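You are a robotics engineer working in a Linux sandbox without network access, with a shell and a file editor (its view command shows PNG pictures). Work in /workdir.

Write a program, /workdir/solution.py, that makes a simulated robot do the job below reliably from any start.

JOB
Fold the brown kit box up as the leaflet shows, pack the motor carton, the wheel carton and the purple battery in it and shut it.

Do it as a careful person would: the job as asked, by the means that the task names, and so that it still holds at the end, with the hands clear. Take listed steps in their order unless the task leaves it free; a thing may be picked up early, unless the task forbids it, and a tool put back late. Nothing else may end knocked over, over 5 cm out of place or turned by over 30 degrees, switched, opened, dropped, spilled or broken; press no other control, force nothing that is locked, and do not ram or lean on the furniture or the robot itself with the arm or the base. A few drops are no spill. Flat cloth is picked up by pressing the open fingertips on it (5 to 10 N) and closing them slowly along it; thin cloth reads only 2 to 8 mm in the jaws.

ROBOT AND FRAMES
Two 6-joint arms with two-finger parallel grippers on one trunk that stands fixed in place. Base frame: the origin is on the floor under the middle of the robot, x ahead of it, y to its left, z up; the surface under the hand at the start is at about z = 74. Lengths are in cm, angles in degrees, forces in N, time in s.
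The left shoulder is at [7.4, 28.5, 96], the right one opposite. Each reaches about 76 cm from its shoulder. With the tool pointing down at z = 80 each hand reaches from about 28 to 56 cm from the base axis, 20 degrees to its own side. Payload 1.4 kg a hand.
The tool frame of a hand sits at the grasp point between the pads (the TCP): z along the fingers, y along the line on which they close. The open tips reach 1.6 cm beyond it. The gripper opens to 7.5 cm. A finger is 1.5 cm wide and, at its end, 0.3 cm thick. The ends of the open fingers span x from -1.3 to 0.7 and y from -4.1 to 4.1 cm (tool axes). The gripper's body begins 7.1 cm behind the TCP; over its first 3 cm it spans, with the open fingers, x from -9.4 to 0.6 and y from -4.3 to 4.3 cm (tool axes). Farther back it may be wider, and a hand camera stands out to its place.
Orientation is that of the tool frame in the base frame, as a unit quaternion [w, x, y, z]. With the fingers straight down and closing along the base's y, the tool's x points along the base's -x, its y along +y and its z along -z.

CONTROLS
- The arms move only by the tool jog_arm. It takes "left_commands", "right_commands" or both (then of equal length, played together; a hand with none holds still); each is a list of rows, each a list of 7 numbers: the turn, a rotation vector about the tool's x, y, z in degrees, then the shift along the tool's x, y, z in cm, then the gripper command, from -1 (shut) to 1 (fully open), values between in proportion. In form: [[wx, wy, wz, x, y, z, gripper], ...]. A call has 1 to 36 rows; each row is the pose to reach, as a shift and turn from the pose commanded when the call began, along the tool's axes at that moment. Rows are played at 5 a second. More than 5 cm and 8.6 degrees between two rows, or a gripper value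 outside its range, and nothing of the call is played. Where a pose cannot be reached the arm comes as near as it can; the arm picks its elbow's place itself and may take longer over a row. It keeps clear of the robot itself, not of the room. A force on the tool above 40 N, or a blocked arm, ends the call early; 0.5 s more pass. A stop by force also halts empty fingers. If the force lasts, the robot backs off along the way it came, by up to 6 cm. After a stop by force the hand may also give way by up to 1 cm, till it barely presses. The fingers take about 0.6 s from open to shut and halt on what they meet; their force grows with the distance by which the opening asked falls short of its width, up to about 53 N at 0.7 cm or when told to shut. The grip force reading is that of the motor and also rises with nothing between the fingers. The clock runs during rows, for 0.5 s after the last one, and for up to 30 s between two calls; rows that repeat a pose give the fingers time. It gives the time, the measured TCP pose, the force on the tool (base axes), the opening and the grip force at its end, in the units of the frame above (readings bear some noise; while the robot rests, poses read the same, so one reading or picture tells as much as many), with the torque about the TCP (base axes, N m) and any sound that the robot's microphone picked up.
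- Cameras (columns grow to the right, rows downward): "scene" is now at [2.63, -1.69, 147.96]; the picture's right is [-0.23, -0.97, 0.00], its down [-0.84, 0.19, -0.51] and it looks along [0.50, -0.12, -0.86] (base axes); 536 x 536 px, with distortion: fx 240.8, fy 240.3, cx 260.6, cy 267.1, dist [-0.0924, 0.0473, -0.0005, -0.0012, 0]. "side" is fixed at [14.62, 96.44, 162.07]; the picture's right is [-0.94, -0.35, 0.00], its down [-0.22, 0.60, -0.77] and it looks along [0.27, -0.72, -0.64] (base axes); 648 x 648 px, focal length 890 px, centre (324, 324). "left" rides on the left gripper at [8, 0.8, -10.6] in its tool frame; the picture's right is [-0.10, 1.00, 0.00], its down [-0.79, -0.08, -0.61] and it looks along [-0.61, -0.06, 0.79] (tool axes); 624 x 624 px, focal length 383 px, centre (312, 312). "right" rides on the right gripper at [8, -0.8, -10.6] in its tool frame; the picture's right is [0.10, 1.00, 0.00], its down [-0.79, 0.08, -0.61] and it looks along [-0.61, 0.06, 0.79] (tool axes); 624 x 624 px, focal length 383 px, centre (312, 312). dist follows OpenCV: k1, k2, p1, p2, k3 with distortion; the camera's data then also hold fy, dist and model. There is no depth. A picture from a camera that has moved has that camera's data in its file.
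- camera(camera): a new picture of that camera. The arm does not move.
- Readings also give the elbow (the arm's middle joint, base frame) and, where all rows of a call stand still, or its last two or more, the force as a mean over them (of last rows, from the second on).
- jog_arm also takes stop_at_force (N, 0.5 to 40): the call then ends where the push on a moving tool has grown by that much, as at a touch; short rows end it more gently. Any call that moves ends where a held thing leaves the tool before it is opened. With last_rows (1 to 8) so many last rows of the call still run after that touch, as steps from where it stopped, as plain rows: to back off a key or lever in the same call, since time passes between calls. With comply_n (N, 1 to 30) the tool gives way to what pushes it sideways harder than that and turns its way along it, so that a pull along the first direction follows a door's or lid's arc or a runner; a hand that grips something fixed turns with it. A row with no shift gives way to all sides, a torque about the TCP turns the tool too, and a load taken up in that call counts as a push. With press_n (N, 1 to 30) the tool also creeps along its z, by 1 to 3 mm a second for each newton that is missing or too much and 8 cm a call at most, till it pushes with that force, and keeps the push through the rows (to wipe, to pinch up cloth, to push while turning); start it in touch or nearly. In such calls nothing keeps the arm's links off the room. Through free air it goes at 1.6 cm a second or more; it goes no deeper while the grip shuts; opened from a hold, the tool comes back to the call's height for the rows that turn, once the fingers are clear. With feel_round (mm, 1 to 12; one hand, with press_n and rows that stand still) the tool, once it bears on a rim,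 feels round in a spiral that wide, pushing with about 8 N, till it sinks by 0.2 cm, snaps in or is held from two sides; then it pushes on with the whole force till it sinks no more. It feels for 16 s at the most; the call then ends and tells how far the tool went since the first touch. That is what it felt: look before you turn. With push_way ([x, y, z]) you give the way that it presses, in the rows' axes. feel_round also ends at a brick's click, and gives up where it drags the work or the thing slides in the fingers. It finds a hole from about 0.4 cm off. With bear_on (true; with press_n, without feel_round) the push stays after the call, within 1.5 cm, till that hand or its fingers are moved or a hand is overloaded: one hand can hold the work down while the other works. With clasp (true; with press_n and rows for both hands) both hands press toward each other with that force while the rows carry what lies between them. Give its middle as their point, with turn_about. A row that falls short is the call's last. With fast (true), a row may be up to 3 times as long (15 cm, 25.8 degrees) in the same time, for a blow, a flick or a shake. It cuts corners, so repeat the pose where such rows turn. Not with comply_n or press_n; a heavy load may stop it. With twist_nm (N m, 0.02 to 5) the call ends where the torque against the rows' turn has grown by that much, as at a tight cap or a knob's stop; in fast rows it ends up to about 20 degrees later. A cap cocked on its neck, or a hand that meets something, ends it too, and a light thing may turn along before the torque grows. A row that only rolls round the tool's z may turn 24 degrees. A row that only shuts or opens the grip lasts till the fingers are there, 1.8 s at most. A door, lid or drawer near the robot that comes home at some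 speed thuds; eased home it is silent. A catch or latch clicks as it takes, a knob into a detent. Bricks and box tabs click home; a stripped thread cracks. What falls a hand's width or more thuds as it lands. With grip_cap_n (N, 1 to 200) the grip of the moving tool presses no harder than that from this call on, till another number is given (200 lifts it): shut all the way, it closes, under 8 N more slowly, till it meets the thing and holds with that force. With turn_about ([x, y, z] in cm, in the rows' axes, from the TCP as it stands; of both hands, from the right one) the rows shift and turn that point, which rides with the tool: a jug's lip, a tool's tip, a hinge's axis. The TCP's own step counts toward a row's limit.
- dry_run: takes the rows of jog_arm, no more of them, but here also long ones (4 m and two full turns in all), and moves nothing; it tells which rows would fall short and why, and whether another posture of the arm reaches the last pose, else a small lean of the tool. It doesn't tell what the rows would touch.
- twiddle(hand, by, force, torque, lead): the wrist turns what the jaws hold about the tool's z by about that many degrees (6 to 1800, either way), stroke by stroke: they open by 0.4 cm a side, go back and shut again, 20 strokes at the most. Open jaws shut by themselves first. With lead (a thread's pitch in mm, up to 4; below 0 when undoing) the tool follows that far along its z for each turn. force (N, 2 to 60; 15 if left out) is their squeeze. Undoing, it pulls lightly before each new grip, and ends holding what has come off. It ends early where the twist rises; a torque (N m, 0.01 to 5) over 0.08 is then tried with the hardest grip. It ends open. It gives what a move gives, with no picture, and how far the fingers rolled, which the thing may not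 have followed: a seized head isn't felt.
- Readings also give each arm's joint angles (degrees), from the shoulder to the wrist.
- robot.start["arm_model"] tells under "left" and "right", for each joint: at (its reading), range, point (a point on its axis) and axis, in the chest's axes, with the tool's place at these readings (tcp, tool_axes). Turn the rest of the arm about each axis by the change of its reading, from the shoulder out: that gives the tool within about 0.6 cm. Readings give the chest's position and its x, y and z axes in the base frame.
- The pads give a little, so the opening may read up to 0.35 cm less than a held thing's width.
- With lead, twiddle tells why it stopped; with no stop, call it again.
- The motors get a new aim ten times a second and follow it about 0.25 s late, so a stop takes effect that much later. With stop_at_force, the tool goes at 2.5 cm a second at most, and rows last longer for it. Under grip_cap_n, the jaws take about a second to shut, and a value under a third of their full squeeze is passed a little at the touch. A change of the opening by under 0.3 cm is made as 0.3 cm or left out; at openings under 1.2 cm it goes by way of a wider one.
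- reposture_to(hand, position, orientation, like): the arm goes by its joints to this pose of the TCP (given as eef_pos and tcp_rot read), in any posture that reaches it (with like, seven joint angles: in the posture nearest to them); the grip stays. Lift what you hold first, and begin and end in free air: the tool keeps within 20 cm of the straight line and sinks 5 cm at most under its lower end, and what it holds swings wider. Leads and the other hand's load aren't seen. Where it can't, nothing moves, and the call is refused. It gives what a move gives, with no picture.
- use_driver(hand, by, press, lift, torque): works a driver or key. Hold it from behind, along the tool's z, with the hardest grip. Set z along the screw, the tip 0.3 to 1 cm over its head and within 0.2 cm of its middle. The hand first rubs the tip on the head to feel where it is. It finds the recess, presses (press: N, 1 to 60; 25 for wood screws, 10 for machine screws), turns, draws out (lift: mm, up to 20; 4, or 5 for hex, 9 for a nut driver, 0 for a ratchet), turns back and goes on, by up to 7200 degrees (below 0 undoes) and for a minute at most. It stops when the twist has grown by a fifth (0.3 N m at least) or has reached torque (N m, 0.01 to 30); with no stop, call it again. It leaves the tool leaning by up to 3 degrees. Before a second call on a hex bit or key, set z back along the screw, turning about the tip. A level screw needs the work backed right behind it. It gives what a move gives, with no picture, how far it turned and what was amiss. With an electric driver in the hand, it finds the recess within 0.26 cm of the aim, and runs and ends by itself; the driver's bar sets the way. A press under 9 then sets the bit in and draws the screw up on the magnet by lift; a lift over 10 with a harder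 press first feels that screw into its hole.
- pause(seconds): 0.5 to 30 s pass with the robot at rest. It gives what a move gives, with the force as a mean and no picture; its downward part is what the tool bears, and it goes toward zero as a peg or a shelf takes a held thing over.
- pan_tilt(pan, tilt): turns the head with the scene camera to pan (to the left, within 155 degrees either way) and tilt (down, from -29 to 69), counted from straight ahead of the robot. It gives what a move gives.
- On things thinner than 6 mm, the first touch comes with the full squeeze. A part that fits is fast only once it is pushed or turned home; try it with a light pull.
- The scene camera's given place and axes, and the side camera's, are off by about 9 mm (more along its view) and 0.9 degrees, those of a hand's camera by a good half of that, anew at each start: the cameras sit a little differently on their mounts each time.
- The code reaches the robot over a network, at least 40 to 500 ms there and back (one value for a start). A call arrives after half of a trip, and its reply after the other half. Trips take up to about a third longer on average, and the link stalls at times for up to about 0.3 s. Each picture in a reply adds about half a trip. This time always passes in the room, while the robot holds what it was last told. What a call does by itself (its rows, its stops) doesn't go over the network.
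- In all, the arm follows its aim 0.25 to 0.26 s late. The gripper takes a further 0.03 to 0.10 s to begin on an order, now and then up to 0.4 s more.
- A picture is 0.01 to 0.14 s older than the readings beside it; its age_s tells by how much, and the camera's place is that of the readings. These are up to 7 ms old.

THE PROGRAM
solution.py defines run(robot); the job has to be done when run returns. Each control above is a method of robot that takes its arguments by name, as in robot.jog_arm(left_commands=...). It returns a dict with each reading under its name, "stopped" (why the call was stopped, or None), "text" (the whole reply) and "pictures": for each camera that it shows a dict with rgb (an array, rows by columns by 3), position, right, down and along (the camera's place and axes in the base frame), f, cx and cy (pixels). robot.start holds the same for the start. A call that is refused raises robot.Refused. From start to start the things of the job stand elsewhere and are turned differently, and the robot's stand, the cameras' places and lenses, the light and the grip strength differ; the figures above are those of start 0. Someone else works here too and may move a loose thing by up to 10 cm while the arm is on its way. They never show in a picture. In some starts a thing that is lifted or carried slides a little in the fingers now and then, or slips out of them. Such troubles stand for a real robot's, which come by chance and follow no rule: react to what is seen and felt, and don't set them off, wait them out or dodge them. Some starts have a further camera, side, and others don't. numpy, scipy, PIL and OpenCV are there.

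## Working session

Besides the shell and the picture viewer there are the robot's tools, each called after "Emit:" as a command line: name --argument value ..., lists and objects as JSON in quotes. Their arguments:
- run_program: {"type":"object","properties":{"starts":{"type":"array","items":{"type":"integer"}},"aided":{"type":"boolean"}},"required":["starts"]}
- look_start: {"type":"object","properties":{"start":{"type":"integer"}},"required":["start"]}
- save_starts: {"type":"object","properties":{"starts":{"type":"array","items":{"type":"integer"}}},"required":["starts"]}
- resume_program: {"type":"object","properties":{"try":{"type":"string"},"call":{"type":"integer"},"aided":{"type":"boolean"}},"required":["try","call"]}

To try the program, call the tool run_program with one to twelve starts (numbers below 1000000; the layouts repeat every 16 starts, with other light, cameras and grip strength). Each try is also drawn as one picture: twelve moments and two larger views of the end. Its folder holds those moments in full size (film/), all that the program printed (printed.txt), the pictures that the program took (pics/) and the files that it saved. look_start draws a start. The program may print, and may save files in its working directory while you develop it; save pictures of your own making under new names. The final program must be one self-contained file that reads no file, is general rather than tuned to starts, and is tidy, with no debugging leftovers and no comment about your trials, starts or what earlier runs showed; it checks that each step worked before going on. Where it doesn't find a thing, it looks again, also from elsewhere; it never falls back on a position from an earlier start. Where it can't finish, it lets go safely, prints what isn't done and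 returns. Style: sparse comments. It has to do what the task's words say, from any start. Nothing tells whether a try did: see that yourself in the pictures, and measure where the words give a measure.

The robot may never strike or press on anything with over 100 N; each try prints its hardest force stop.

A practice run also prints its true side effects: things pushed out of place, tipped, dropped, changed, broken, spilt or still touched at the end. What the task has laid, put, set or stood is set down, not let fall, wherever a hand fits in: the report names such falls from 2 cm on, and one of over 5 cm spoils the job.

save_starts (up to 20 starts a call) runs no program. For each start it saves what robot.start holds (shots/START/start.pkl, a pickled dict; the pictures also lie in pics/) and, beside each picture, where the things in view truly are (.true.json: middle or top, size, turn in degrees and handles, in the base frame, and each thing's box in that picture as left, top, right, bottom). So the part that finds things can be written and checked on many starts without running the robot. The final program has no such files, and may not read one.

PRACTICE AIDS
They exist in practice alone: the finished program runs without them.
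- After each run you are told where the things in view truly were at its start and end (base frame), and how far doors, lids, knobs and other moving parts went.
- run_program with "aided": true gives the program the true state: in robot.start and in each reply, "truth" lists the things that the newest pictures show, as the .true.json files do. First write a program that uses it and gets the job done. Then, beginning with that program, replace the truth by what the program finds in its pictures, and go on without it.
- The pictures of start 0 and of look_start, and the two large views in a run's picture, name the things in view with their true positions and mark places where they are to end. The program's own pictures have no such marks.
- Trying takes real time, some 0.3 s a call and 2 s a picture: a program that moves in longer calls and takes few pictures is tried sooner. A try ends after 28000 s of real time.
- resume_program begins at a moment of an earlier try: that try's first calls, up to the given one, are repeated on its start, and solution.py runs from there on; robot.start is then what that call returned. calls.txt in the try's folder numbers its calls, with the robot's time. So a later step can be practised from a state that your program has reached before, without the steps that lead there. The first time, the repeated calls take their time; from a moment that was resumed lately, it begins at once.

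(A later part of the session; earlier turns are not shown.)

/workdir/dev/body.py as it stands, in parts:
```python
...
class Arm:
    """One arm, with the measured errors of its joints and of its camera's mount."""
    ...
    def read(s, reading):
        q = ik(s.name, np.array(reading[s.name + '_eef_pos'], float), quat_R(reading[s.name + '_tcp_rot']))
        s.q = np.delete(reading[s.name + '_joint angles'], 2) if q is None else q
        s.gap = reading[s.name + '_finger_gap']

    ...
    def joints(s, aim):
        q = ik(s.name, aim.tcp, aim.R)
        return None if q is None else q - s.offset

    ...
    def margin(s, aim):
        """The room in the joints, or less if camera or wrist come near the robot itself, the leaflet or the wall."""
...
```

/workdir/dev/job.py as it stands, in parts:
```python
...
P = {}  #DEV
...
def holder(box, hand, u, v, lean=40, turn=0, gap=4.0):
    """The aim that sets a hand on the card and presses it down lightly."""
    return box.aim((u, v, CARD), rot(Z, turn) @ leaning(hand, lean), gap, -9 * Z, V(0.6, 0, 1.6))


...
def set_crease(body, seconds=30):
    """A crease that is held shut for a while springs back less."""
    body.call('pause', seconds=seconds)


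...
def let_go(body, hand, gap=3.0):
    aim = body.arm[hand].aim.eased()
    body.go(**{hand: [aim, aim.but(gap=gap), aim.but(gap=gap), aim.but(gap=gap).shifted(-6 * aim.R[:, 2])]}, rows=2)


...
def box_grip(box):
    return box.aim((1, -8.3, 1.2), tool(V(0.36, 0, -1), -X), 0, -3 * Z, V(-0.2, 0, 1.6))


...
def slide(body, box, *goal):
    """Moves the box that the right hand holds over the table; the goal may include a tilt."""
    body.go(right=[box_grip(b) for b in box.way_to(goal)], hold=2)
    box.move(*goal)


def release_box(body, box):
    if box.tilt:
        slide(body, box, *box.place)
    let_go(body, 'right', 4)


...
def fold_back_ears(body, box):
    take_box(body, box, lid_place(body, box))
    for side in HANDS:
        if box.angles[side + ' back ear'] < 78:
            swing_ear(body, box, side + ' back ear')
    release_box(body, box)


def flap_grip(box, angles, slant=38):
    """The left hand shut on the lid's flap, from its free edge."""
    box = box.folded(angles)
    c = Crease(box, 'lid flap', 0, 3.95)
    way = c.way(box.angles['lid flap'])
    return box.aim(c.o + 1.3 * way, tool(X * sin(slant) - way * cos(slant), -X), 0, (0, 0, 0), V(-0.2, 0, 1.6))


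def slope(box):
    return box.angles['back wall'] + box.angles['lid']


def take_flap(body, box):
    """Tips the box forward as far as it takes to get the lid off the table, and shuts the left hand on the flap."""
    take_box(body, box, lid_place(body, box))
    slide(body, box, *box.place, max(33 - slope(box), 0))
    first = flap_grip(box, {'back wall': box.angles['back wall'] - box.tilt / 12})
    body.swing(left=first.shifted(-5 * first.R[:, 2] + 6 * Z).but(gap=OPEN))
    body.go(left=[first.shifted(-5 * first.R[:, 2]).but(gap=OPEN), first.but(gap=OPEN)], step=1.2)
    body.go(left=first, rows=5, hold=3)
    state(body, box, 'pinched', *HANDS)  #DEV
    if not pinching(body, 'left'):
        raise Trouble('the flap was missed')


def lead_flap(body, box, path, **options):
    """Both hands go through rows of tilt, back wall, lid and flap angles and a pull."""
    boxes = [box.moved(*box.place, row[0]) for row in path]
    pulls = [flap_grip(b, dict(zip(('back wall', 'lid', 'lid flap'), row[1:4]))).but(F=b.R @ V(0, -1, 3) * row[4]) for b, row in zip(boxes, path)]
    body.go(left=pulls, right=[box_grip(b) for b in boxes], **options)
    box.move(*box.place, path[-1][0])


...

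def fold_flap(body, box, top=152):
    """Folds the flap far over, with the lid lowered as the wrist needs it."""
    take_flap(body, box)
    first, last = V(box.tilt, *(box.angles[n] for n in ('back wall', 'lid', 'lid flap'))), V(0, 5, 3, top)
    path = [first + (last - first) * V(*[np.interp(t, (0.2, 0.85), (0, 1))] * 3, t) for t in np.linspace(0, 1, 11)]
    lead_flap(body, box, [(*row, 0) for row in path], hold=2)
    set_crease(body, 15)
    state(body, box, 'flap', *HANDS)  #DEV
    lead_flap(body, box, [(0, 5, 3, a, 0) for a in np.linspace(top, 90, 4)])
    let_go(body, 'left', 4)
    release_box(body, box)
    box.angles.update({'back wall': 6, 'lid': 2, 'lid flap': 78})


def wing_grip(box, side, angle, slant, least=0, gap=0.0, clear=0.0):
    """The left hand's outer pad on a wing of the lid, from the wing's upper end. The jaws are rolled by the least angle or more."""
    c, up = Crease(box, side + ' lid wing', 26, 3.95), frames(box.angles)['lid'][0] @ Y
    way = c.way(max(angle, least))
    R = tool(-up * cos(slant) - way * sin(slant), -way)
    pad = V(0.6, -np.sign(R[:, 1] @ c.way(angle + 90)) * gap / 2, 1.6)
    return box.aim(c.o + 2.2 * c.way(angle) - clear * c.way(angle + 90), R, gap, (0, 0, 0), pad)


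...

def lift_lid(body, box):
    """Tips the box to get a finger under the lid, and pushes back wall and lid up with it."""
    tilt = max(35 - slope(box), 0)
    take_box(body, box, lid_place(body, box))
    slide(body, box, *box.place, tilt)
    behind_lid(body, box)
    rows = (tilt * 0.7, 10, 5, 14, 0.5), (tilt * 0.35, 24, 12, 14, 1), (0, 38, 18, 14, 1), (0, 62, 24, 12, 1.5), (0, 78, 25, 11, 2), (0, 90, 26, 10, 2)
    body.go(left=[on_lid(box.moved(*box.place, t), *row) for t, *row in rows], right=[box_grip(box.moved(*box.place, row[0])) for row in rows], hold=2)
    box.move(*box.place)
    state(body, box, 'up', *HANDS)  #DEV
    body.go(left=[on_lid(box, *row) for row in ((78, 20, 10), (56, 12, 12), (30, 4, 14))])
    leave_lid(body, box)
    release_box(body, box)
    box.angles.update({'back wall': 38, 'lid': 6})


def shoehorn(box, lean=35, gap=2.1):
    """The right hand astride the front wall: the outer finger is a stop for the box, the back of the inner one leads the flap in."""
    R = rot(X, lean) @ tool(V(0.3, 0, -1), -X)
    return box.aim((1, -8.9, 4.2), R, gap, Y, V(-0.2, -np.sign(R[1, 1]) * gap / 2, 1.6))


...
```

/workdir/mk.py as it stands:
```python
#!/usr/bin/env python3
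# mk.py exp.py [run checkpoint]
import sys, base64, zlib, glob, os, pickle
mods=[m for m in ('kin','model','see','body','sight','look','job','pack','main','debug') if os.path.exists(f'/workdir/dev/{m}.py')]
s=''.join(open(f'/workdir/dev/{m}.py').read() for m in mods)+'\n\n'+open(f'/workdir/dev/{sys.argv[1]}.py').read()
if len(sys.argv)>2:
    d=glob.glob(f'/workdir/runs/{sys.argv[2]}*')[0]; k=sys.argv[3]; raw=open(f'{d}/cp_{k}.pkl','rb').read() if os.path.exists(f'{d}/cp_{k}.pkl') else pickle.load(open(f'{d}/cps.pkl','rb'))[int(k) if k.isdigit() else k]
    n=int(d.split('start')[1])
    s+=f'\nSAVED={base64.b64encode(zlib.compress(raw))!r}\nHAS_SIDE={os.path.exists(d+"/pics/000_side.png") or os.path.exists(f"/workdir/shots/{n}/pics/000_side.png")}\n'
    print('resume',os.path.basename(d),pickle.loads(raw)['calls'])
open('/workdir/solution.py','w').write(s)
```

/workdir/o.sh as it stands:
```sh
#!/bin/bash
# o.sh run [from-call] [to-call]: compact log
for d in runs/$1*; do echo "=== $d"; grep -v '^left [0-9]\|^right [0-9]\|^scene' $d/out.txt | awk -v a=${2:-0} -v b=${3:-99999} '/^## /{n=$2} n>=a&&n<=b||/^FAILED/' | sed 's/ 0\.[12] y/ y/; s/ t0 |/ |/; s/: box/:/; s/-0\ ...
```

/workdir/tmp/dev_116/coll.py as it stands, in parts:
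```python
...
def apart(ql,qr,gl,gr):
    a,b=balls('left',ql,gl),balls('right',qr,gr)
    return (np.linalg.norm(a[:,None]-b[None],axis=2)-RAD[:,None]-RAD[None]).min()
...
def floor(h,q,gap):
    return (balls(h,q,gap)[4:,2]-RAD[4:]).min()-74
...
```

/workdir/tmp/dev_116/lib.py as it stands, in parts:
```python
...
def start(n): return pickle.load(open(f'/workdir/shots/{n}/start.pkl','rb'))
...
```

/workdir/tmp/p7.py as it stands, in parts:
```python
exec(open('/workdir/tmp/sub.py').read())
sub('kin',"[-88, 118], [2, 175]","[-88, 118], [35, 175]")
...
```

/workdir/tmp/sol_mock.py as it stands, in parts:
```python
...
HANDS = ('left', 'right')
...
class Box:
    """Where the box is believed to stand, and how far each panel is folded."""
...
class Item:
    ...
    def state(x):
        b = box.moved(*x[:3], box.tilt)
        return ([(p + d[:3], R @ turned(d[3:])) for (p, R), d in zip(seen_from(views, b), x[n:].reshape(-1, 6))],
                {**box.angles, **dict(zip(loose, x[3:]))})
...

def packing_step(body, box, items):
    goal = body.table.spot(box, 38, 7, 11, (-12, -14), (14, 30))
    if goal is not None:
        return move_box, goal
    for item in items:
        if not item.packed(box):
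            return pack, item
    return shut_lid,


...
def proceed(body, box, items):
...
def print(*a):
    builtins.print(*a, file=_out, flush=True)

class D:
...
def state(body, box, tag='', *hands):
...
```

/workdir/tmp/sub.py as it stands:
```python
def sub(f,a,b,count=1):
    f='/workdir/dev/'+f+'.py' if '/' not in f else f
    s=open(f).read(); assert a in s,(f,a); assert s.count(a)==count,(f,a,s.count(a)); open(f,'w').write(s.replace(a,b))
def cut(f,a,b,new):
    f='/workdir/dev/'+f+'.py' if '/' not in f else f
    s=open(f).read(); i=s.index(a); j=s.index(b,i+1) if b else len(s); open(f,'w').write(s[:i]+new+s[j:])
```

```bash
cd /workdir && ./o.sh 120 | grep -v 'seen\|landed\|again\|taken'
```

```text
=== runs/120_start11
[515 1166s] down: -1.2 -3.3 y-26 | BW 3 LID 9 LBE 90 LLW 95 RBE 84 | l -1.3,3.2,9.2 e -1.3,-0.9,-0.5 F 1,-1,-1 g 0/36 | r 0.9,-9.0,4.1 e -0.1,-0.1,-0.1 F -0,0,2 g 2.1/0
[516 1167s] down: -1.2 -3.3 y-26 | BW 3 LID 9 LBE 90 LLW 95 RBE 84 | l -1.5,2.5,7.6 e -1.5,-0.6,-0.9 F 0,-0,-0 g 0/36 | r 0.9,-8.9,4.1 e -0.1,0,-0.1 F -0,0,2 g 2.1/0
[517 1168s] down: -1.2 -3.3 y-26 | BW 3 LID 9 LBE 90 LLW 95 RBE 84 | l -1.4,2.4,7.0 e -1.4,-0.4,-1.0 F 0,-1,-1 g 0/36 | r 0.9,-8.9,4.1 e -0.1,0,-0.1 F -0,0,2 g 2.1/0
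[518 1170s] lean 27 7: -1.2 -3.3 y-26 | BW 3 LID 9 LBE 90 LLW 95 RBE 84 | l -2.5,2.5,5.6 e -2.5,-0.1,-1.8 F -0,0,0 g 0/36 | r 1.0,-8.5,4.5 e 0,0.4,0.3 F -1,-1,2 g 1.8/0
[519 1172s] lean 19 10: -1.2 -3.3 y-26 | BW 3 LID 9 LBE 90 LLW 95 RBE 84 | l -3.4,2.9,4.1 e -3.4,0.6,-2.8 F -1,1,1 g 0/36 | r 1.1,-8.5,4.5 e 0.1,0.4,0.3 F -1,-1,3 g 1.8/0
[520 1173s] lean 19 14: -1.2 -3.3 y-26 | BW 3 LID 9 LBE 90 LLW 95 RBE 84 | l -5.2,3.9,2.3 e -5.2,1.6,-4.2 F -0,1,1 g 0/35 | r 1.1,-8.5,4.5 e 0.1,0.4,0.3 F -1,-1,3 g 1.8/0
[521 1175s] lean 19 19: -2.7 -2.3 y-25 t1 | LID 8 LBE 82 LLW 95 RBE 84 | l -6.4,4.9,1.2 e -6.4,2.7,-4.9 F -1,0,-4 g 0/36 | r 1.1,-8.5,4.5 e 0.1,0.4,0.3 F -1,-1,3 g 1.8/0
[522 1176s] out: -2.9 -2.2 y-25 | LID 8 LBE 82 LLW 95 RBE 84 | l -6.1,5.3,0.8 e -6.1,3.2,-4.7 F 0,-0,-1 g 0/36 | r 0.9,-9.1,5.2 e 0.2,0.2,0 F -0,0,-1 g 1.8/0
[523 1178s] out: -2.9 -2.2 y-25 | LID 8 LBE 82 LLW 95 RBE 84 | l -6.1,5.3,0.8 e -6.1,3.2,-4.7 F 0,0,0 g 0/36 | r 0.5,-9.5,6.4 e 0.2,0.2,0 F -0,-0,-0 g 1.8/0
[524 1182s] free: -2.9 -2.2 y-25 | LID 8 LBE 82 LLW 95 RBE 84 | l 0.3,2.3,15.5 e 0.3,0.1,0 F -2,1,3 g 0/36 | r -1.0,-11.1,11.5 e 0.3,0.3,0.1 F 0,-0,-1 g 1.8/0
[532 1210s] look: -2.9 -2.2 y-25 | LID 8 FLAP -8 LBE 82 LLW 95 RBE 84 RLW 94
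```

```bash
cd /workdir && cat > tmp/x.py <<'EOF'
import sys; sys.path.insert(0,'/workdir/dev')
from lib import *
import coll
arm={h:Arm(h,start(0)) for h in HANDS}
for x,y in ((35,8),(39,10),(43,13)):
  for slant in (25,38,52):
    for phi in (72,85):
      line=[]
      for bw in (0,20,40,50,60,70,80,90):
        b=Box(x,y,0); L=flap_grip(b,{'back wall':bw,'lid':4,'lid flap':phi},slant); out=[]
        for Rr in (box_grip(b),holder(b,'right',0,-2,42,0,0)):
            ql,qr=arm['left'].joints(L),arm['right'].joints(Rr)
            out.append(coll.apart(ql,qr,0,0) if ql is not None else -9)
        line.append(f"{arm['left'].margin(L):3.0f}/{out[0]:2.0f}/{out[1]:2.0f}")
      print(x,y,slant,phi,' '.join(line))
EOF
python3 tmp/x.py
```

```text
35 8 25 72  13/29/29  15/23/24  27/15/18  33/ 9/12  27/ 3/ 7   8/-3/ 0 -64/-6/-4 -86/-6/-6
35 8 25 85  13/25/26  14/19/21  24/ 9/12  28/ 3/ 7  16/-3/ 1 -57/-6/-4 -81/-6/-5 -103/-5/-6
35 8 38 72   7/29/29   7/23/24  15/16/19  21/10/14  25/ 3/ 8  24/-3/ 2   3/-6/-5 -73/-5/-5
35 8 38 85   7/26/26   7/20/22  13/11/14  18/ 5/ 9  21/-1/ 3  13/-5/-2 -68/-6/-7 -94/-4/-6
35 8 52 72   4/30/29   4/24/25   5/17/19  10/12/16  15/ 6/11  19/ 0/ 5  13/-3/-1   2/-4/-3
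35 8 52 85   4/27/26   4/22/22   5/14/17   9/ 8/12  14/ 3/ 7  11/-2/ 1   6/-3/-2 -84/-3/-5
39 10 25 72  29/29/29  30/23/24  39/15/18  43/10/13  35/ 4/ 8  17/-2/ 1 -57/-6/-4 -84/-6/-6
39 10 25 85  29/25/26  30/20/21  36/10/13  35/ 4/ 8  26/-2/ 2   2/-7/-4 -78/-6/-5 -106/-5/-6
39 10 38 72  23/29/29  23/23/24  28/16/19  32/11/15  35/ 5/ 9  24/-2/ 3  17/-7/-4 -62/-5/-5
39 10 38 85  23/26/26  23/21/22  27/12/15  30/ 6/10  23/ 0/ 5  14/-6/-2 -54/-6/-6 -95/-4/-7
39 10 52 72  18/30/29  17/24/25  21/17/19  24/13/16  27/ 7/12  24/ 2/ 6  14/-3/ 1   7/-3/-3
39 10 52 85  16/27/26  14/22/22  19/14/17  23/ 9/13  25/ 4/ 8  15/-1/ 3   6/-3/-2 -65/-3/-6
43 13 25 72  45/29/29  46/23/24  53/15/18  50/11/14  38/ 5/ 9  28/-1/ 3   5/-6/-3 -76/-6/-6
43 13 25 85  45/25/26  45/20/21  49/11/14  37/ 6/ 9  26/-0/ 3  18/-6/-3 -69/-6/-5 -108/-5/-6
43 13 38 72  39/29/29  39/23/24  43/16/19  46/12/15  39/ 6/10  27/-0/ 4  17/-6/-2  10/-5/-6
43 13 38 85  39/26/26  38/21/22  41/13/16  39/ 7/11  26/ 2/ 6  16/-4/ 0   7/-6/-7 -92/-4/-7
43 13 52 72  31/30/29  28/24/25  28/17/19  30/13/16  34/ 8/12  30/ 3/ 8  19/-1/ 3  10/-3/-1
43 13 52 85  29/27/26  24/22/22  25/15/17  28/10/14  32/ 5/ 9  21/ 1/ 5  12/-2/ 1   5/-1/-0
```

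```bash
cd /workdir && cat > tmp/x.py <<'EOF'
import sys; sys.path.insert(0,'/workdir/dev')
from lib import *
import coll
arm={h:Arm(h,start(0)) for h in HANDS}
for x,y in ((35,8),(39,10),(43,13)):
  for slant in (25,38,52):
    for bw in (26,34):
      line=[]
      for phi in (0,30,60,90,110,120,130,140,150):
        b=Box(x,y,0); L=flap_grip(b,{'back wall':bw,'lid':4,'lid flap':phi},slant); out=[]
        ql,qr=arm['left'].joints(L),arm['right'].joints(box_grip(b))
        line.append(f"{arm['left'].margin(L):3.0f}/{coll.apart(ql,qr,0,0) if ql is not None else -9:2.0f}/{coll.floor('left',ql,0) if ql is not None else -9:2.0f}")
      print(x,y,slant,bw,' '.join(line))
EOF
python3 tmp/x.py
```

```text
35 8 25 26  13/30/12  16/29/15  18/23/17  16/14/15  13/ 7/13  13/ 4/12  13/ 3/10   8/ 2/ 8 -221/ 2/ 1
35 8 25 34  16/27/16  23/26/18  25/20/19  20/10/17  15/ 3/15  13/ 1/13  11/ 0/10 -56/-0/ 4 -183/ 2/ 1
35 8 38 26   7/30/11   7/29/13   8/24/14   7/16/13   7/ 9/11   7/ 7/11   7/ 6/10   7/ 6/ 8 -84/ 9/ 6
35 8 38 34   8/27/14  11/26/16  12/20/16   9/12/15   7/ 6/13   7/ 4/12   7/ 3/11   1/ 5/ 9 -139/ 5/-0
35 8 52 26   4/30/ 9   4/29/10   4/24/10   4/19/10   4/14/ 9   4/12/ 9  -3/11/ 8 -71/12/ 8 -99/ 8/ 6
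35 8 52 34   4/27/11   4/26/12   4/21/12   4/15/12   4/11/11   4/10/11  -4/10/10 -84/10/ 9 -114/ 7/ 4
39 10 25 26  26/30/12  31/29/15  33/23/17  31/15/15  29/ 8/13  26/ 5/12  17/ 4/10   7/ 4/ 8 -67/ 7/ 6
39 10 25 34  31/28/16  36/27/18  37/20/19  33/11/17  28/ 4/15  18/ 2/13   9/ 2/11 -50/ 0/ 7 -148/ 4/-1
39 10 38 26  21/30/11  23/29/13  24/24/14  23/17/13  23/10/11  23/ 8/11  22/ 7/10  15/ 7/ 8 -77/10/ 6
39 10 38 34  24/28/14  26/27/16  26/21/16  24/13/15  23/ 7/13  21/ 5/12  13/ 5/11 -59/ 7/ 9 -106/ 8/ 3
39 10 52 26  19/30/ 9  20/29/10  20/24/10  14/19/10  12/14/ 9  12/13/ 9   3/12/ 8 -69/13/ 8 -90/11/ 6
39 10 52 34  20/27/11  20/27/12  20/21/12  16/16/12  14/12/11  13/11/11 -53/11/10 -78/12/ 9 -100/10/ 5
43 13 25 26  18/30/12  46/29/15  48/23/17  46/16/15  39/ 9/13  29/ 6/12  20/ 4/10  11/ 4/ 8 -60/ 7/ 6
43 13 25 34  28/28/16  47/27/18  51/20/19  48/12/17  30/ 5/15  20/ 3/13  11/ 2/11   5/ 3/ 9 -106/ 7/ 1
43 13 38 26  21/30/11  39/29/13  39/24/14  37/17/13  33/11/11  32/ 9/11  28/ 8/10  10/ 8/ 8 -70/10/ 6
43 13 38 34  28/28/14  41/27/16  41/21/16  38/14/15  35/ 8/13  27/ 7/12  21/ 6/11 -58/ 8/ 9 -89/ 9/ 4
43 13 52 26  20/30/ 9  36/29/10  30/24/10  22/19/10  19/15/ 9  19/14/ 9   4/13/ 8 -64/13/ 8 -81/13/ 6
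43 13 52 34  27/27/11  36/27/12  30/21/12  23/16/12  20/12/11  18/12/11 -52/11/10 -72/12/ 9 -89/11/ 6
```

```bash
cd /workdir && cat > tmp/ed.py <<'EOF'
exec(open('/workdir/tmp/sub.py').read())
sub('job','''    slide(body, box, *box.place, max(33 - slope(box), 0))
''','''    if slope(box) + box.angles['lid flap'] < 28:
        slide(body, box, *box.place, 33 - slope(box) - box.angles['lid flap'])
''')
cut('job','def fold_flap(','def wing_grip(','''def fold_flap(body, box, top=124):
    take_flap(body, box)
    lead_flap(body, box, [(0, 33, 5, a, 0) for a in np.linspace(box.angles['lid flap'], top, 11)], hold=2)
    set_crease(body, 15)
    state(body, box, 'flap', *HANDS)  #DEV
    lead_flap(body, box, [(0, 33, 5, a, 0) for a in np.linspace(top, 76, 4)])
    let_go(body, 'left', 4)
    release_box(body, box)
    box.angles.update({'back wall': 33, 'lid': 5, 'lid flap': 73})


''')
cut('job','def lift_lid(','def shoehorn(','')
cut('main','''    for side in HANDS:
        if A[side + ' lid wing'] < 42''','def packing_step','''    for side in HANDS:
        if A[side + ' lid wing'] < 42:
            return (raise_back,) if slope(box) < 25 or A['lid flap'] > 30 else (fold_wing, side)
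    for side in HANDS:
        if A[side + ' lid wing'] < 89.5:
            return press_wing, side
    if slope(box) < 25:
        return raise_back,
    if A['lid flap'] < 58:
        return fold_flap,


''')
EOF
python3 tmp/ed.py; cat > dev/e55.py <<'EOF'
P.update(aided=1,stop=['shut lid'])
def exp(body, box):
    proceed(body, box, D.items)
EOF
./mk.py e55 118_start11 314; python3 dev/mock.py 11
```

```text
resume 118_start11 314
mock ok 258
```

Emit:
resume_program --try "118_start11" --call 314 --aided true

```text
start 11: the program ran to its end; ended at 987 s after 120 calls; force stops 0; side effects: none; picture: runs/121_start11/film.png
truly, at the start (base frame, cm): brown kit box middle [38.7, 5.2, 74.1], turned 9.0 degrees; motor carton middle [48.6, -21.8, 75.9], turned -85.0 degrees; brown kit box inside top [38.7, 5.4, 74.3], turned 9.0 degrees; wheel carton middle [41.2, -22.2, 75.6], turned -85.0 degrees; purple battery middle [33.7, -22.6, 75.2], turned -90.0 degrees; blue parts tray middle [41.2, -22.2, 74.6], turned -87.0 degrees; brown kit box inner wall middle [41.3, -11.1, 74.1], turned to 0.0 degrees (shut 90.0, open 0.0); brown kit box left side middle [27.3, 3.4, 74.1], turned to 0.0 degrees (shut 90.0, open 0.0); brown kit box left front ear middle [29.0, -7.7, 74.1], turned to -0.0 degrees (shut 90.0, open 0.0); brown kit box wall top middle [40.9, -8.4, 74.1], turned to -0.0 degrees (shut 90.0, open 0.0); brown kit box front wall middle [40.4, -5.7, 74.1], turned to -0.0 degrees (shut 90.0, open 0.0); brown kit box left back ear middle [25.6, 14.3, 74.1], turned to 0.0 degrees (shut 90.0, open 0.0); brown kit box back wall middle [37.0, 16.2, 74.1], turned to -0.0 degrees (shut 90.0, open 0.0); brown kit box right front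 ear middle [51.9, -4.1, 74.1], turned to -0.0 degrees (shut 90.0, open 0.0); brown kit box left lid wing middle [24.9, 25.3, 74.1], turned to 0.0 degrees (shut 90.0, open 0.0); brown kit box right side middle [50.1, 7.0, 74.1], turned to 0.0 degrees (shut 90.0, open 0.0)
truly, at the end (base frame, cm): brown kit box middle [40.2, 10.0, 74.1], turned -1.0 degrees; motor carton middle [44.2, 10.7, 75.8], turned 88.0 degrees; brown kit box inside top [40.2, 10.2, 74.3], turned -1.0 degrees; wheel carton middle [36.9, 13.0, 75.5], turned 89.0 degrees; purple battery middle [36.5, 6.8, 75.1], turned -91.0 degrees; brown kit box lid flap middle [40.7, 34.8, 88.7], turned to 73.4 degrees (shut 90.0, open 0.0); brown kit box left lid wing middle [32.0, 28.4, 83.5], turned to 94.1 degrees (shut 90.0, open 0.0); brown kit box wall top middle [40.0, 1.6, 79.0], turned to 83.9 degrees (shut 90.0, open 0.0); brown kit box lid middle [40.5, 29.1, 81.8], turned to 5.1 degrees (shut 90.0, open 0.0); brown kit box left front ear middle [33.7, 1.8, 76.6], turned to 89.6 degrees (shut 90.0, open 0.0); brown kit box front wall middle [40.0, 1.3, 76.6], turned to 89.4 degrees (shut 90.0, open 0.0); brown kit box inner wall middle [40.0, 2.0, 76.7], turned to 95.2 degrees (shut 90.0, open 0.0); brown kit box right lid wing middle [49.1, 28.0, 83.5], turned to 93.0 degrees (shut 90.0, open 0.0); brown kit box left side middle [31.0, 10.2, 76.6], turned to 89.0 degrees (shut 90.0, open 0.0); brown kit box left back ear middle [33.8, 18.4, 76.6], turned to 90.0 degrees (shut 90.0, open 0.0); brown kit box back wall middle [40.4, 20.7, 75.5], turned to 33.0 degrees (shut 90.0, open 0.0)
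truly, parts that move: brown kit box inner wall turns from 90 (shut) to 0 (open) degrees: 0 at the start, 0 to 96.2 on the way, 95.2 at the end; brown kit box left side turns from 90 (shut) to 0 (open) degrees: 0 at the start, 0 to 89.1 on the way, 89 at the end; brown kit box left front ear turns from 90 (shut) to 0 (open) degrees: -0 at the start, -0 to 89.8 on the way, 89.6 at the end; brown kit box wall top turns from 90 (shut) to 0 (open) degrees: -0 at the start, -0 to 85.3 on the way, 83.9 at the end; brown kit box front wall turns from 90 (shut) to 0 (open) degrees: -0 at the start, -0 to 90.4 on the way, 89.4 at the end; brown kit box left back ear turns from 90 (shut) to 0 (open) degrees: 0 at the start, 0 to 90.6 on the way, 90 at the end; brown kit box back wall turns from 90 (shut) to 0 (open) degrees: -0 at the start, -0.1 to 90.5 on the way, 33 at the end; brown kit box right front ear turns from 90 (shut) to 0 (open) degrees: -0 at the start, -0 to 89.6 on the way, 89.6 at the end
```

```bash
cd /workdir && ./o.sh 121 | grep -v 'seen\|landed\|again\|taken'
```

```text
=== runs/121_start11
## 314 press wing left
[321 719s] pinned: 0.2 -0.2 y-0 | LBE 90 LLW 64 | l -3.7,22.5,0.3 e -0.1,0,0 F -0,0,-14 g 7.5/0
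[322 725s] pressed: 0.2 -0.2 y-0 | LLW 170 RLW 52 | l -3.9,22.3,0.4 e -0.3,-0.2,0.1 F -0,1,-13 g 1.8/0
[332 741s] look: 0.2 -0.2 y-0 | LBE 90 LLW 94 RBE 90 RLW 52
## 332 press wing right
[338 758s] pinned: -0.2 0.2 y0 | RBE 90 RLW 59 | l 3.8,22.4,0.3 e 0.2,-0.1,0 F -0,-0,-14 g 7.5/0
[339 764s] pressed: -0.2 0.2 y0 | LLW 94 RLW 169 | l 4.1,22.4,0.3 e 0.5,-0.1,0 F -0,0,-11 g 1.8/0
[349 780s] look: -0.2 0.2 y0 | LBE 90 LLW 94 RBE 90 RLW 93
## 349 raise back
[356 803s] pinched: -0.6 -0.2 -0.1 y0 t28 | LID 3 LLW 94 RBE 90 RLW 93 | l 0,30.9,-0.4 e 0,-0.1,-0.2 F 0,-0,-0 g 0.2/53 | r 0.6,-8.6,1.0 e -0.4,-0.3,-0.2 F -0,0,-0 g 0.8/53
[357 808s] up: -0.4 -0.3 y-1 | BW 90 LID 17 FLAP -9 LLW 94 RLW 93 | l 0.6,3.1,22.0 e 0.6,-0.2,0.7 F 1,-1,-0 g 0.2/53 | r 0.6,-8.7,0.8 e -0.4,-0.4,-0.4 F 0,0,-2 g 0.8/53
[368 827s] look: -0.3 -0.2 y-1 | BW 35 LID 5 LBE 90 LLW 94 RBE 90 RLW 93
## 368 fold flap
[374 847s] pinched: -0.3 0.2 y0 | BW 35 LID 5 LLW 94 RBE 90 RLW 93 | l 0,25.9,14.0 e 0,-0.1,-0.3 F -1,1,0 g 0.2/53 | r 1.0,-8.2,1.3 e 0,0.1,0.1 F -0,-0,-3 g 0.9/53
[376 870s] flap: -0.3 0.2 y0 | BW 31 LID 8 FLAP 124 LLW 94 RLW 93 | l -0.2,24.5,13.3 e -0.2,0.2,0 F 0,-0,-1 g 0.2/52 | r 1.0,-8.2,1.3 e 0,0.1,0.1 F 0,-0,-3 g 0.9/53
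[387 888s] look: -0.2 0.2 y0 | BW 33 LID 5 FLAP 73 LBE 90 LLW 94 RBE 90 RLW 93
## 387 pack motor carton
[391 902s] gripped 3.2: -0.3 0.1 y0 | BW 33 LID 5 FLAP 73 LBE 90 LLW 94 RLW 93 | r 9.0,-31.5,1.6 e 0.1,0,0.1 F -0,-0,-0 g 3.2/26
[395 916s] set: -0.3 0.1 y0 | BW 33 FLAP 73 LBE 90 LLW 94 RBE 90 | r 3.7,0.5,1.9 e -0.1,-0.3,0.4 F 1,1,-5 g 3.2/26
[403 924s] look: -0.3 0.1 y0 | BW 33 LID 5 FLAP 73 LBE 90 LLW 94 RBE 90 RLW 93
## 403 pack wheel carton
[407 938s] gripped 4.4: -0.3 0.1 y0 | BW 33 LID 5 FLAP 73 LBE 90 LLW 94 RLW 93 | r 1.5,-32.1,1.3 e 0,0,-0.3 F -0,-0,-0 g 4.3/30
[411 952s] set: -0.3 0.1 y0 | BW 33 FLAP 73 LBE 90 LLW 94 RBE 90 | r -3.7,2.8,1.5 e -0.3,-0.4,0 F 1,1,-4 g 4.3/30
[419 960s] look: -0.3 0.1 y0 | BW 33 LID 5 FLAP 73 LBE 90 LLW 94 RBE 90 RLW 93
## 419 pack purple battery
[423 970s] gripped 2.6: -0.2 0.1 y0 | BW 33 LID 5 FLAP 73 LBE 90 LLW 94 RLW 93 | r -5.9,-32.8,1.5 e -0.1,-0.2,-0.1 F -0,0,1 g 2.5/31
[426 978s] set: -0.2 0.1 y0 | BW 33 FLAP 73 LBE 90 LLW 94 RBE 90 | r -3.8,-3.2,1.5 e -0.4,-0.4,0 F 1,1,-4 g 2.5/32
[434 986s] look: -0.2 0.1 y0 | BW 33 LID 5 FLAP 73 LBE 90 LLW 94 RBE 90 RLW 93
## 434 shut lid
```

```bash
cd /workdir && ./mk.py e60 121_start11 434
```

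```text
resume 121_start11 434
```

Emit:
resume_program --try "121_start11" --call 434 --aided true

```text
start 11: the program ran to its end; ended at 1052 s after 23 calls; force stops 0; side effects: none; picture: runs/122_start11/film.png
truly, at the start (base frame, cm): brown kit box middle [38.7, 5.2, 74.1], turned 9.0 degrees; motor carton middle [48.6, -21.8, 75.9], turned -85.0 degrees; brown kit box inside top [38.7, 5.4, 74.3], turned 9.0 degrees; wheel carton middle [41.2, -22.2, 75.6], turned -85.0 degrees; purple battery middle [33.7, -22.6, 75.2], turned -90.0 degrees; blue parts tray middle [41.2, -22.2, 74.6], turned -87.0 degrees; brown kit box inner wall middle [41.3, -11.1, 74.1], turned to 0.0 degrees (shut 90.0, open 0.0); brown kit box left side middle [27.3, 3.4, 74.1], turned to 0.0 degrees (shut 90.0, open 0.0); brown kit box left front ear middle [29.0, -7.7, 74.1], turned to -0.0 degrees (shut 90.0, open 0.0); brown kit box wall top middle [40.9, -8.4, 74.1], turned to -0.0 degrees (shut 90.0, open 0.0); brown kit box front wall middle [40.4, -5.7, 74.1], turned to -0.0 degrees (shut 90.0, open 0.0); brown kit box left back ear middle [25.6, 14.3, 74.1], turned to 0.0 degrees (shut 90.0, open 0.0); brown kit box back wall middle [37.0, 16.2, 74.1], turned to -0.0 degrees (shut 90.0, open 0.0); brown kit box right front ear middle [51.9, -4.1, 74.1], turned to -0.0 degrees (shut 90.0, open 0.0); brown kit box left lid wing middle [24.9, 25.3, 74.1], turned to 0.0 degrees (shut 90.0, open 0.0); brown kit box right side middle [50.1, 7.0, 74.1], turned to 0.0 degrees (shut 90.0, open 0.0)
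truly, at the end (base frame, cm): brown kit box middle [40.5, 8.9, 74.1], turned -4.0 degrees; motor carton middle [44.3, 9.3, 75.8], turned 86.0 degrees; brown kit box inside top [40.5, 9.0, 74.3], turned -4.0 degrees; wheel carton middle [37.1, 12.1, 75.5], turned 86.0 degrees; purple battery middle [36.5, 5.8, 75.1], turned -95.0 degrees; brown kit box wall top middle [39.9, 0.5, 79.0], turned to 83.9 degrees (shut 90.0, open 0.0); brown kit box left front ear middle [33.7, 1.0, 76.6], turned to 89.6 degrees (shut 90.0, open 0.0); brown kit box front wall middle [39.8, 0.2, 76.6], turned to 89.4 degrees (shut 90.0, open 0.0); brown kit box inner wall middle [39.9, 0.9, 76.7], turned to 95.2 degrees (shut 90.0, open 0.0); brown kit box lid flap middle [39.9, 1.4, 76.5], turned to 85.6 degrees (shut 90.0, open 0.0); brown kit box lid middle [40.5, 9.6, 78.7], turned to 94.1 degrees (shut 90.0, open 0.0); brown kit box left lid wing middle [32.0, 9.9, 76.9], turned to 93.6 degrees (shut 90.0, open 0.0); brown kit box left side middle [31.3, 9.5, 76.6], turned to 89.7 degrees (shut 90.0, open 0.0); brown kit box left back ear middle [34.6, 17.6, 76.6], turned to 89.4 degrees (shut 90.0, open 0.0); brown kit box back wall middle [41.1, 17.6, 76.6], turned to 87.5 degrees (shut 90.0, open 0.0); brown kit box right lid wing middle [49.1, 8.7, 76.9], turned to 92.5 degrees (shut 90.0, open 0.0)
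truly, parts that move: brown kit box inner wall turns from 90 (shut) to 0 (open) degrees: 0 at the start, 0 to 96.3 on the way, 95.2 at the end; brown kit box left side turns from 90 (shut) to 0 (open) degrees: 0 at the start, 0 to 89.7 on the way, 89.7 at the end; brown kit box left front ear turns from 90 (shut) to 0 (open) degrees: -0 at the start, -0 to 89.9 on the way, 89.6 at the end; brown kit box wall top turns from 90 (shut) to 0 (open) degrees: -0 at the start, -0 to 84.7 on the way, 83.9 at the end; brown kit box front wall turns from 90 (shut) to 0 (open) degrees: -0 at the start, -0 to 90.4 on the way, 89.4 at the end; brown kit box left back ear turns from 90 (shut) to 0 (open) degrees: 0 at the start, 0 to 90.4 on the way, 89.4 at the end; brown kit box back wall turns from 90 (shut) to 0 (open) degrees: -0 at the start, -0.1 to 90.5 on the way, 87.5 at the end; brown kit box right front ear turns from 90 (shut) to 0 (open) degrees: -0 at the start, -0 to -0 on the way, -0 at the end
```

```bash
cd /workdir && ./o.sh 122 | grep -v 'seen\|landed\|again\|taken'
```

```text
=== runs/122_start11
[440 1007s] down: 0 0.1 y0 | BW 90 LID 52 FLAP 73 LBE 90 LLW 94 RLW 93 | l -0.7,3.3,9.5 e -0.7,-0.8,-0.2 F -0,-1,-1 g 0/37 | r 1.2,-8.8,4.2 e 0.2,0.1,0 F -0,0,1 g 2.1/1
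[441 1009s] down: 0.1 0 y0 | BW 90 LID 60 FLAP 75 LBE 90 LLW 94 RLW 93 | l -0.6,2.5,8.8 e -0.6,-0.6,0.3 F 2,-4,-6 g 0/37 | r 1.3,-9.1,3.8 e 0.3,-0.2,-0.4 F -1,0,2 g 2.1/0
[442 1010s] down: 0.4 -0.4 y-1 | BW 90 LID 61 FLAP 78 LBE 90 LLW 94 RLW 93 | l -0.2,2.1,8.8 e -0.2,-0.7,0.8 F 3,-5,-8 g 0/37 | r 1.4,-9.4,3.6 e 0.4,-0.5,-0.6 F -1,1,3 g 2.1/0
[443 1012s] lean 27 7: 0.4 -0.4 y-1 | BW 90 LID 70 FLAP 95 LBE 90 LLW 94 RLW 93 | l -0.2,1.7,7.9 e -0.2,-0.9,0.4 F 1,-3,-8 g 0/37 | r 0.8,-9.8,3.2 e -0.2,-0.9,-1.0 F -1,1,2 g 2.1/0
[444 1013s] lean 19 10: 0.3 -0.4 y-1 | BW 87 LID 88 FLAP 100 LBE 89 LLW 94 RBE 90 | l -0.4,1.9,6.1 e -0.4,-0.5,-0.8 F -3,1,-3 g 0/37 | r 0.6,-9.7,3.3 e -0.4,-0.8,-0.9 F -1,0,4 g 1.8/0
[445 1015s] lean 19 14: 0.3 -0.4 y-1 | BW 87 LID 90 FLAP 100 LBE 89 LLW 94 RBE 89 | l -0.3,1.8,5.9 e -0.3,-0.4,-0.6 F -1,-1,-10 g 0/37 | r 0.6,-9.7,3.3 e -0.4,-0.8,-0.9 F -1,1,4 g 1.8/0
[446 1017s] lean 19 19: 0.3 -0.4 y-1 | BW 87 LID 90 FLAP 100 LBE 89 LLW 94 RBE 89 | l -0.3,1.7,5.9 e -0.3,-0.5,-0.2 F -0,-3,-19 g 0/38 | r 0.6,-9.7,3.3 e -0.4,-0.8,-0.9 F -1,1,4 g 1.8/0
[447 1018s] out: 0.3 -0.7 y-2 | BW 87 LID 90 FLAP 99 LBE 89 LLW 94 RBE 89 | l -0.3,1.5,5.9 e -0.3,-0.6,0.4 F 2,-2,-18 g 0/37 | r 0.6,-10.0,3.5 e 0,-0.7,-1.8 F -2,-1,6 g 1.8/0
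[448 1020s] out: 0.1 -1.0 y-3 | BW 88 LID 94 FLAP 86 LBE 90 LLW 94 RBE 90 | l -0.6,1.3,5.3 e -0.6,-0.8,-0.1 F 0,0,-13 g 0/37 | r 0.4,-10.3,6.0 e 0.2,-0.6,-0.4 F -1,0,2 g 1.8/0
[449 1024s] free: 0.1 -1.0 y-3 | BW 88 LID 94 FLAP 86 LBE 89 LLW 94 RBE 89 | l 0.2,1.8,15.5 e 0.2,-0.3,0 F -1,1,2 g 0/37 | r -1.1,-11.3,11.7 e 0.2,0.1,0.2 F 0,1,-2 g 1.8/0
[457 1051s] look: 0.1 -1.0 y-3 | BW 88 LID 94 FLAP 86 LBE 89 LLW 94 RBE 89 RLW 92
```

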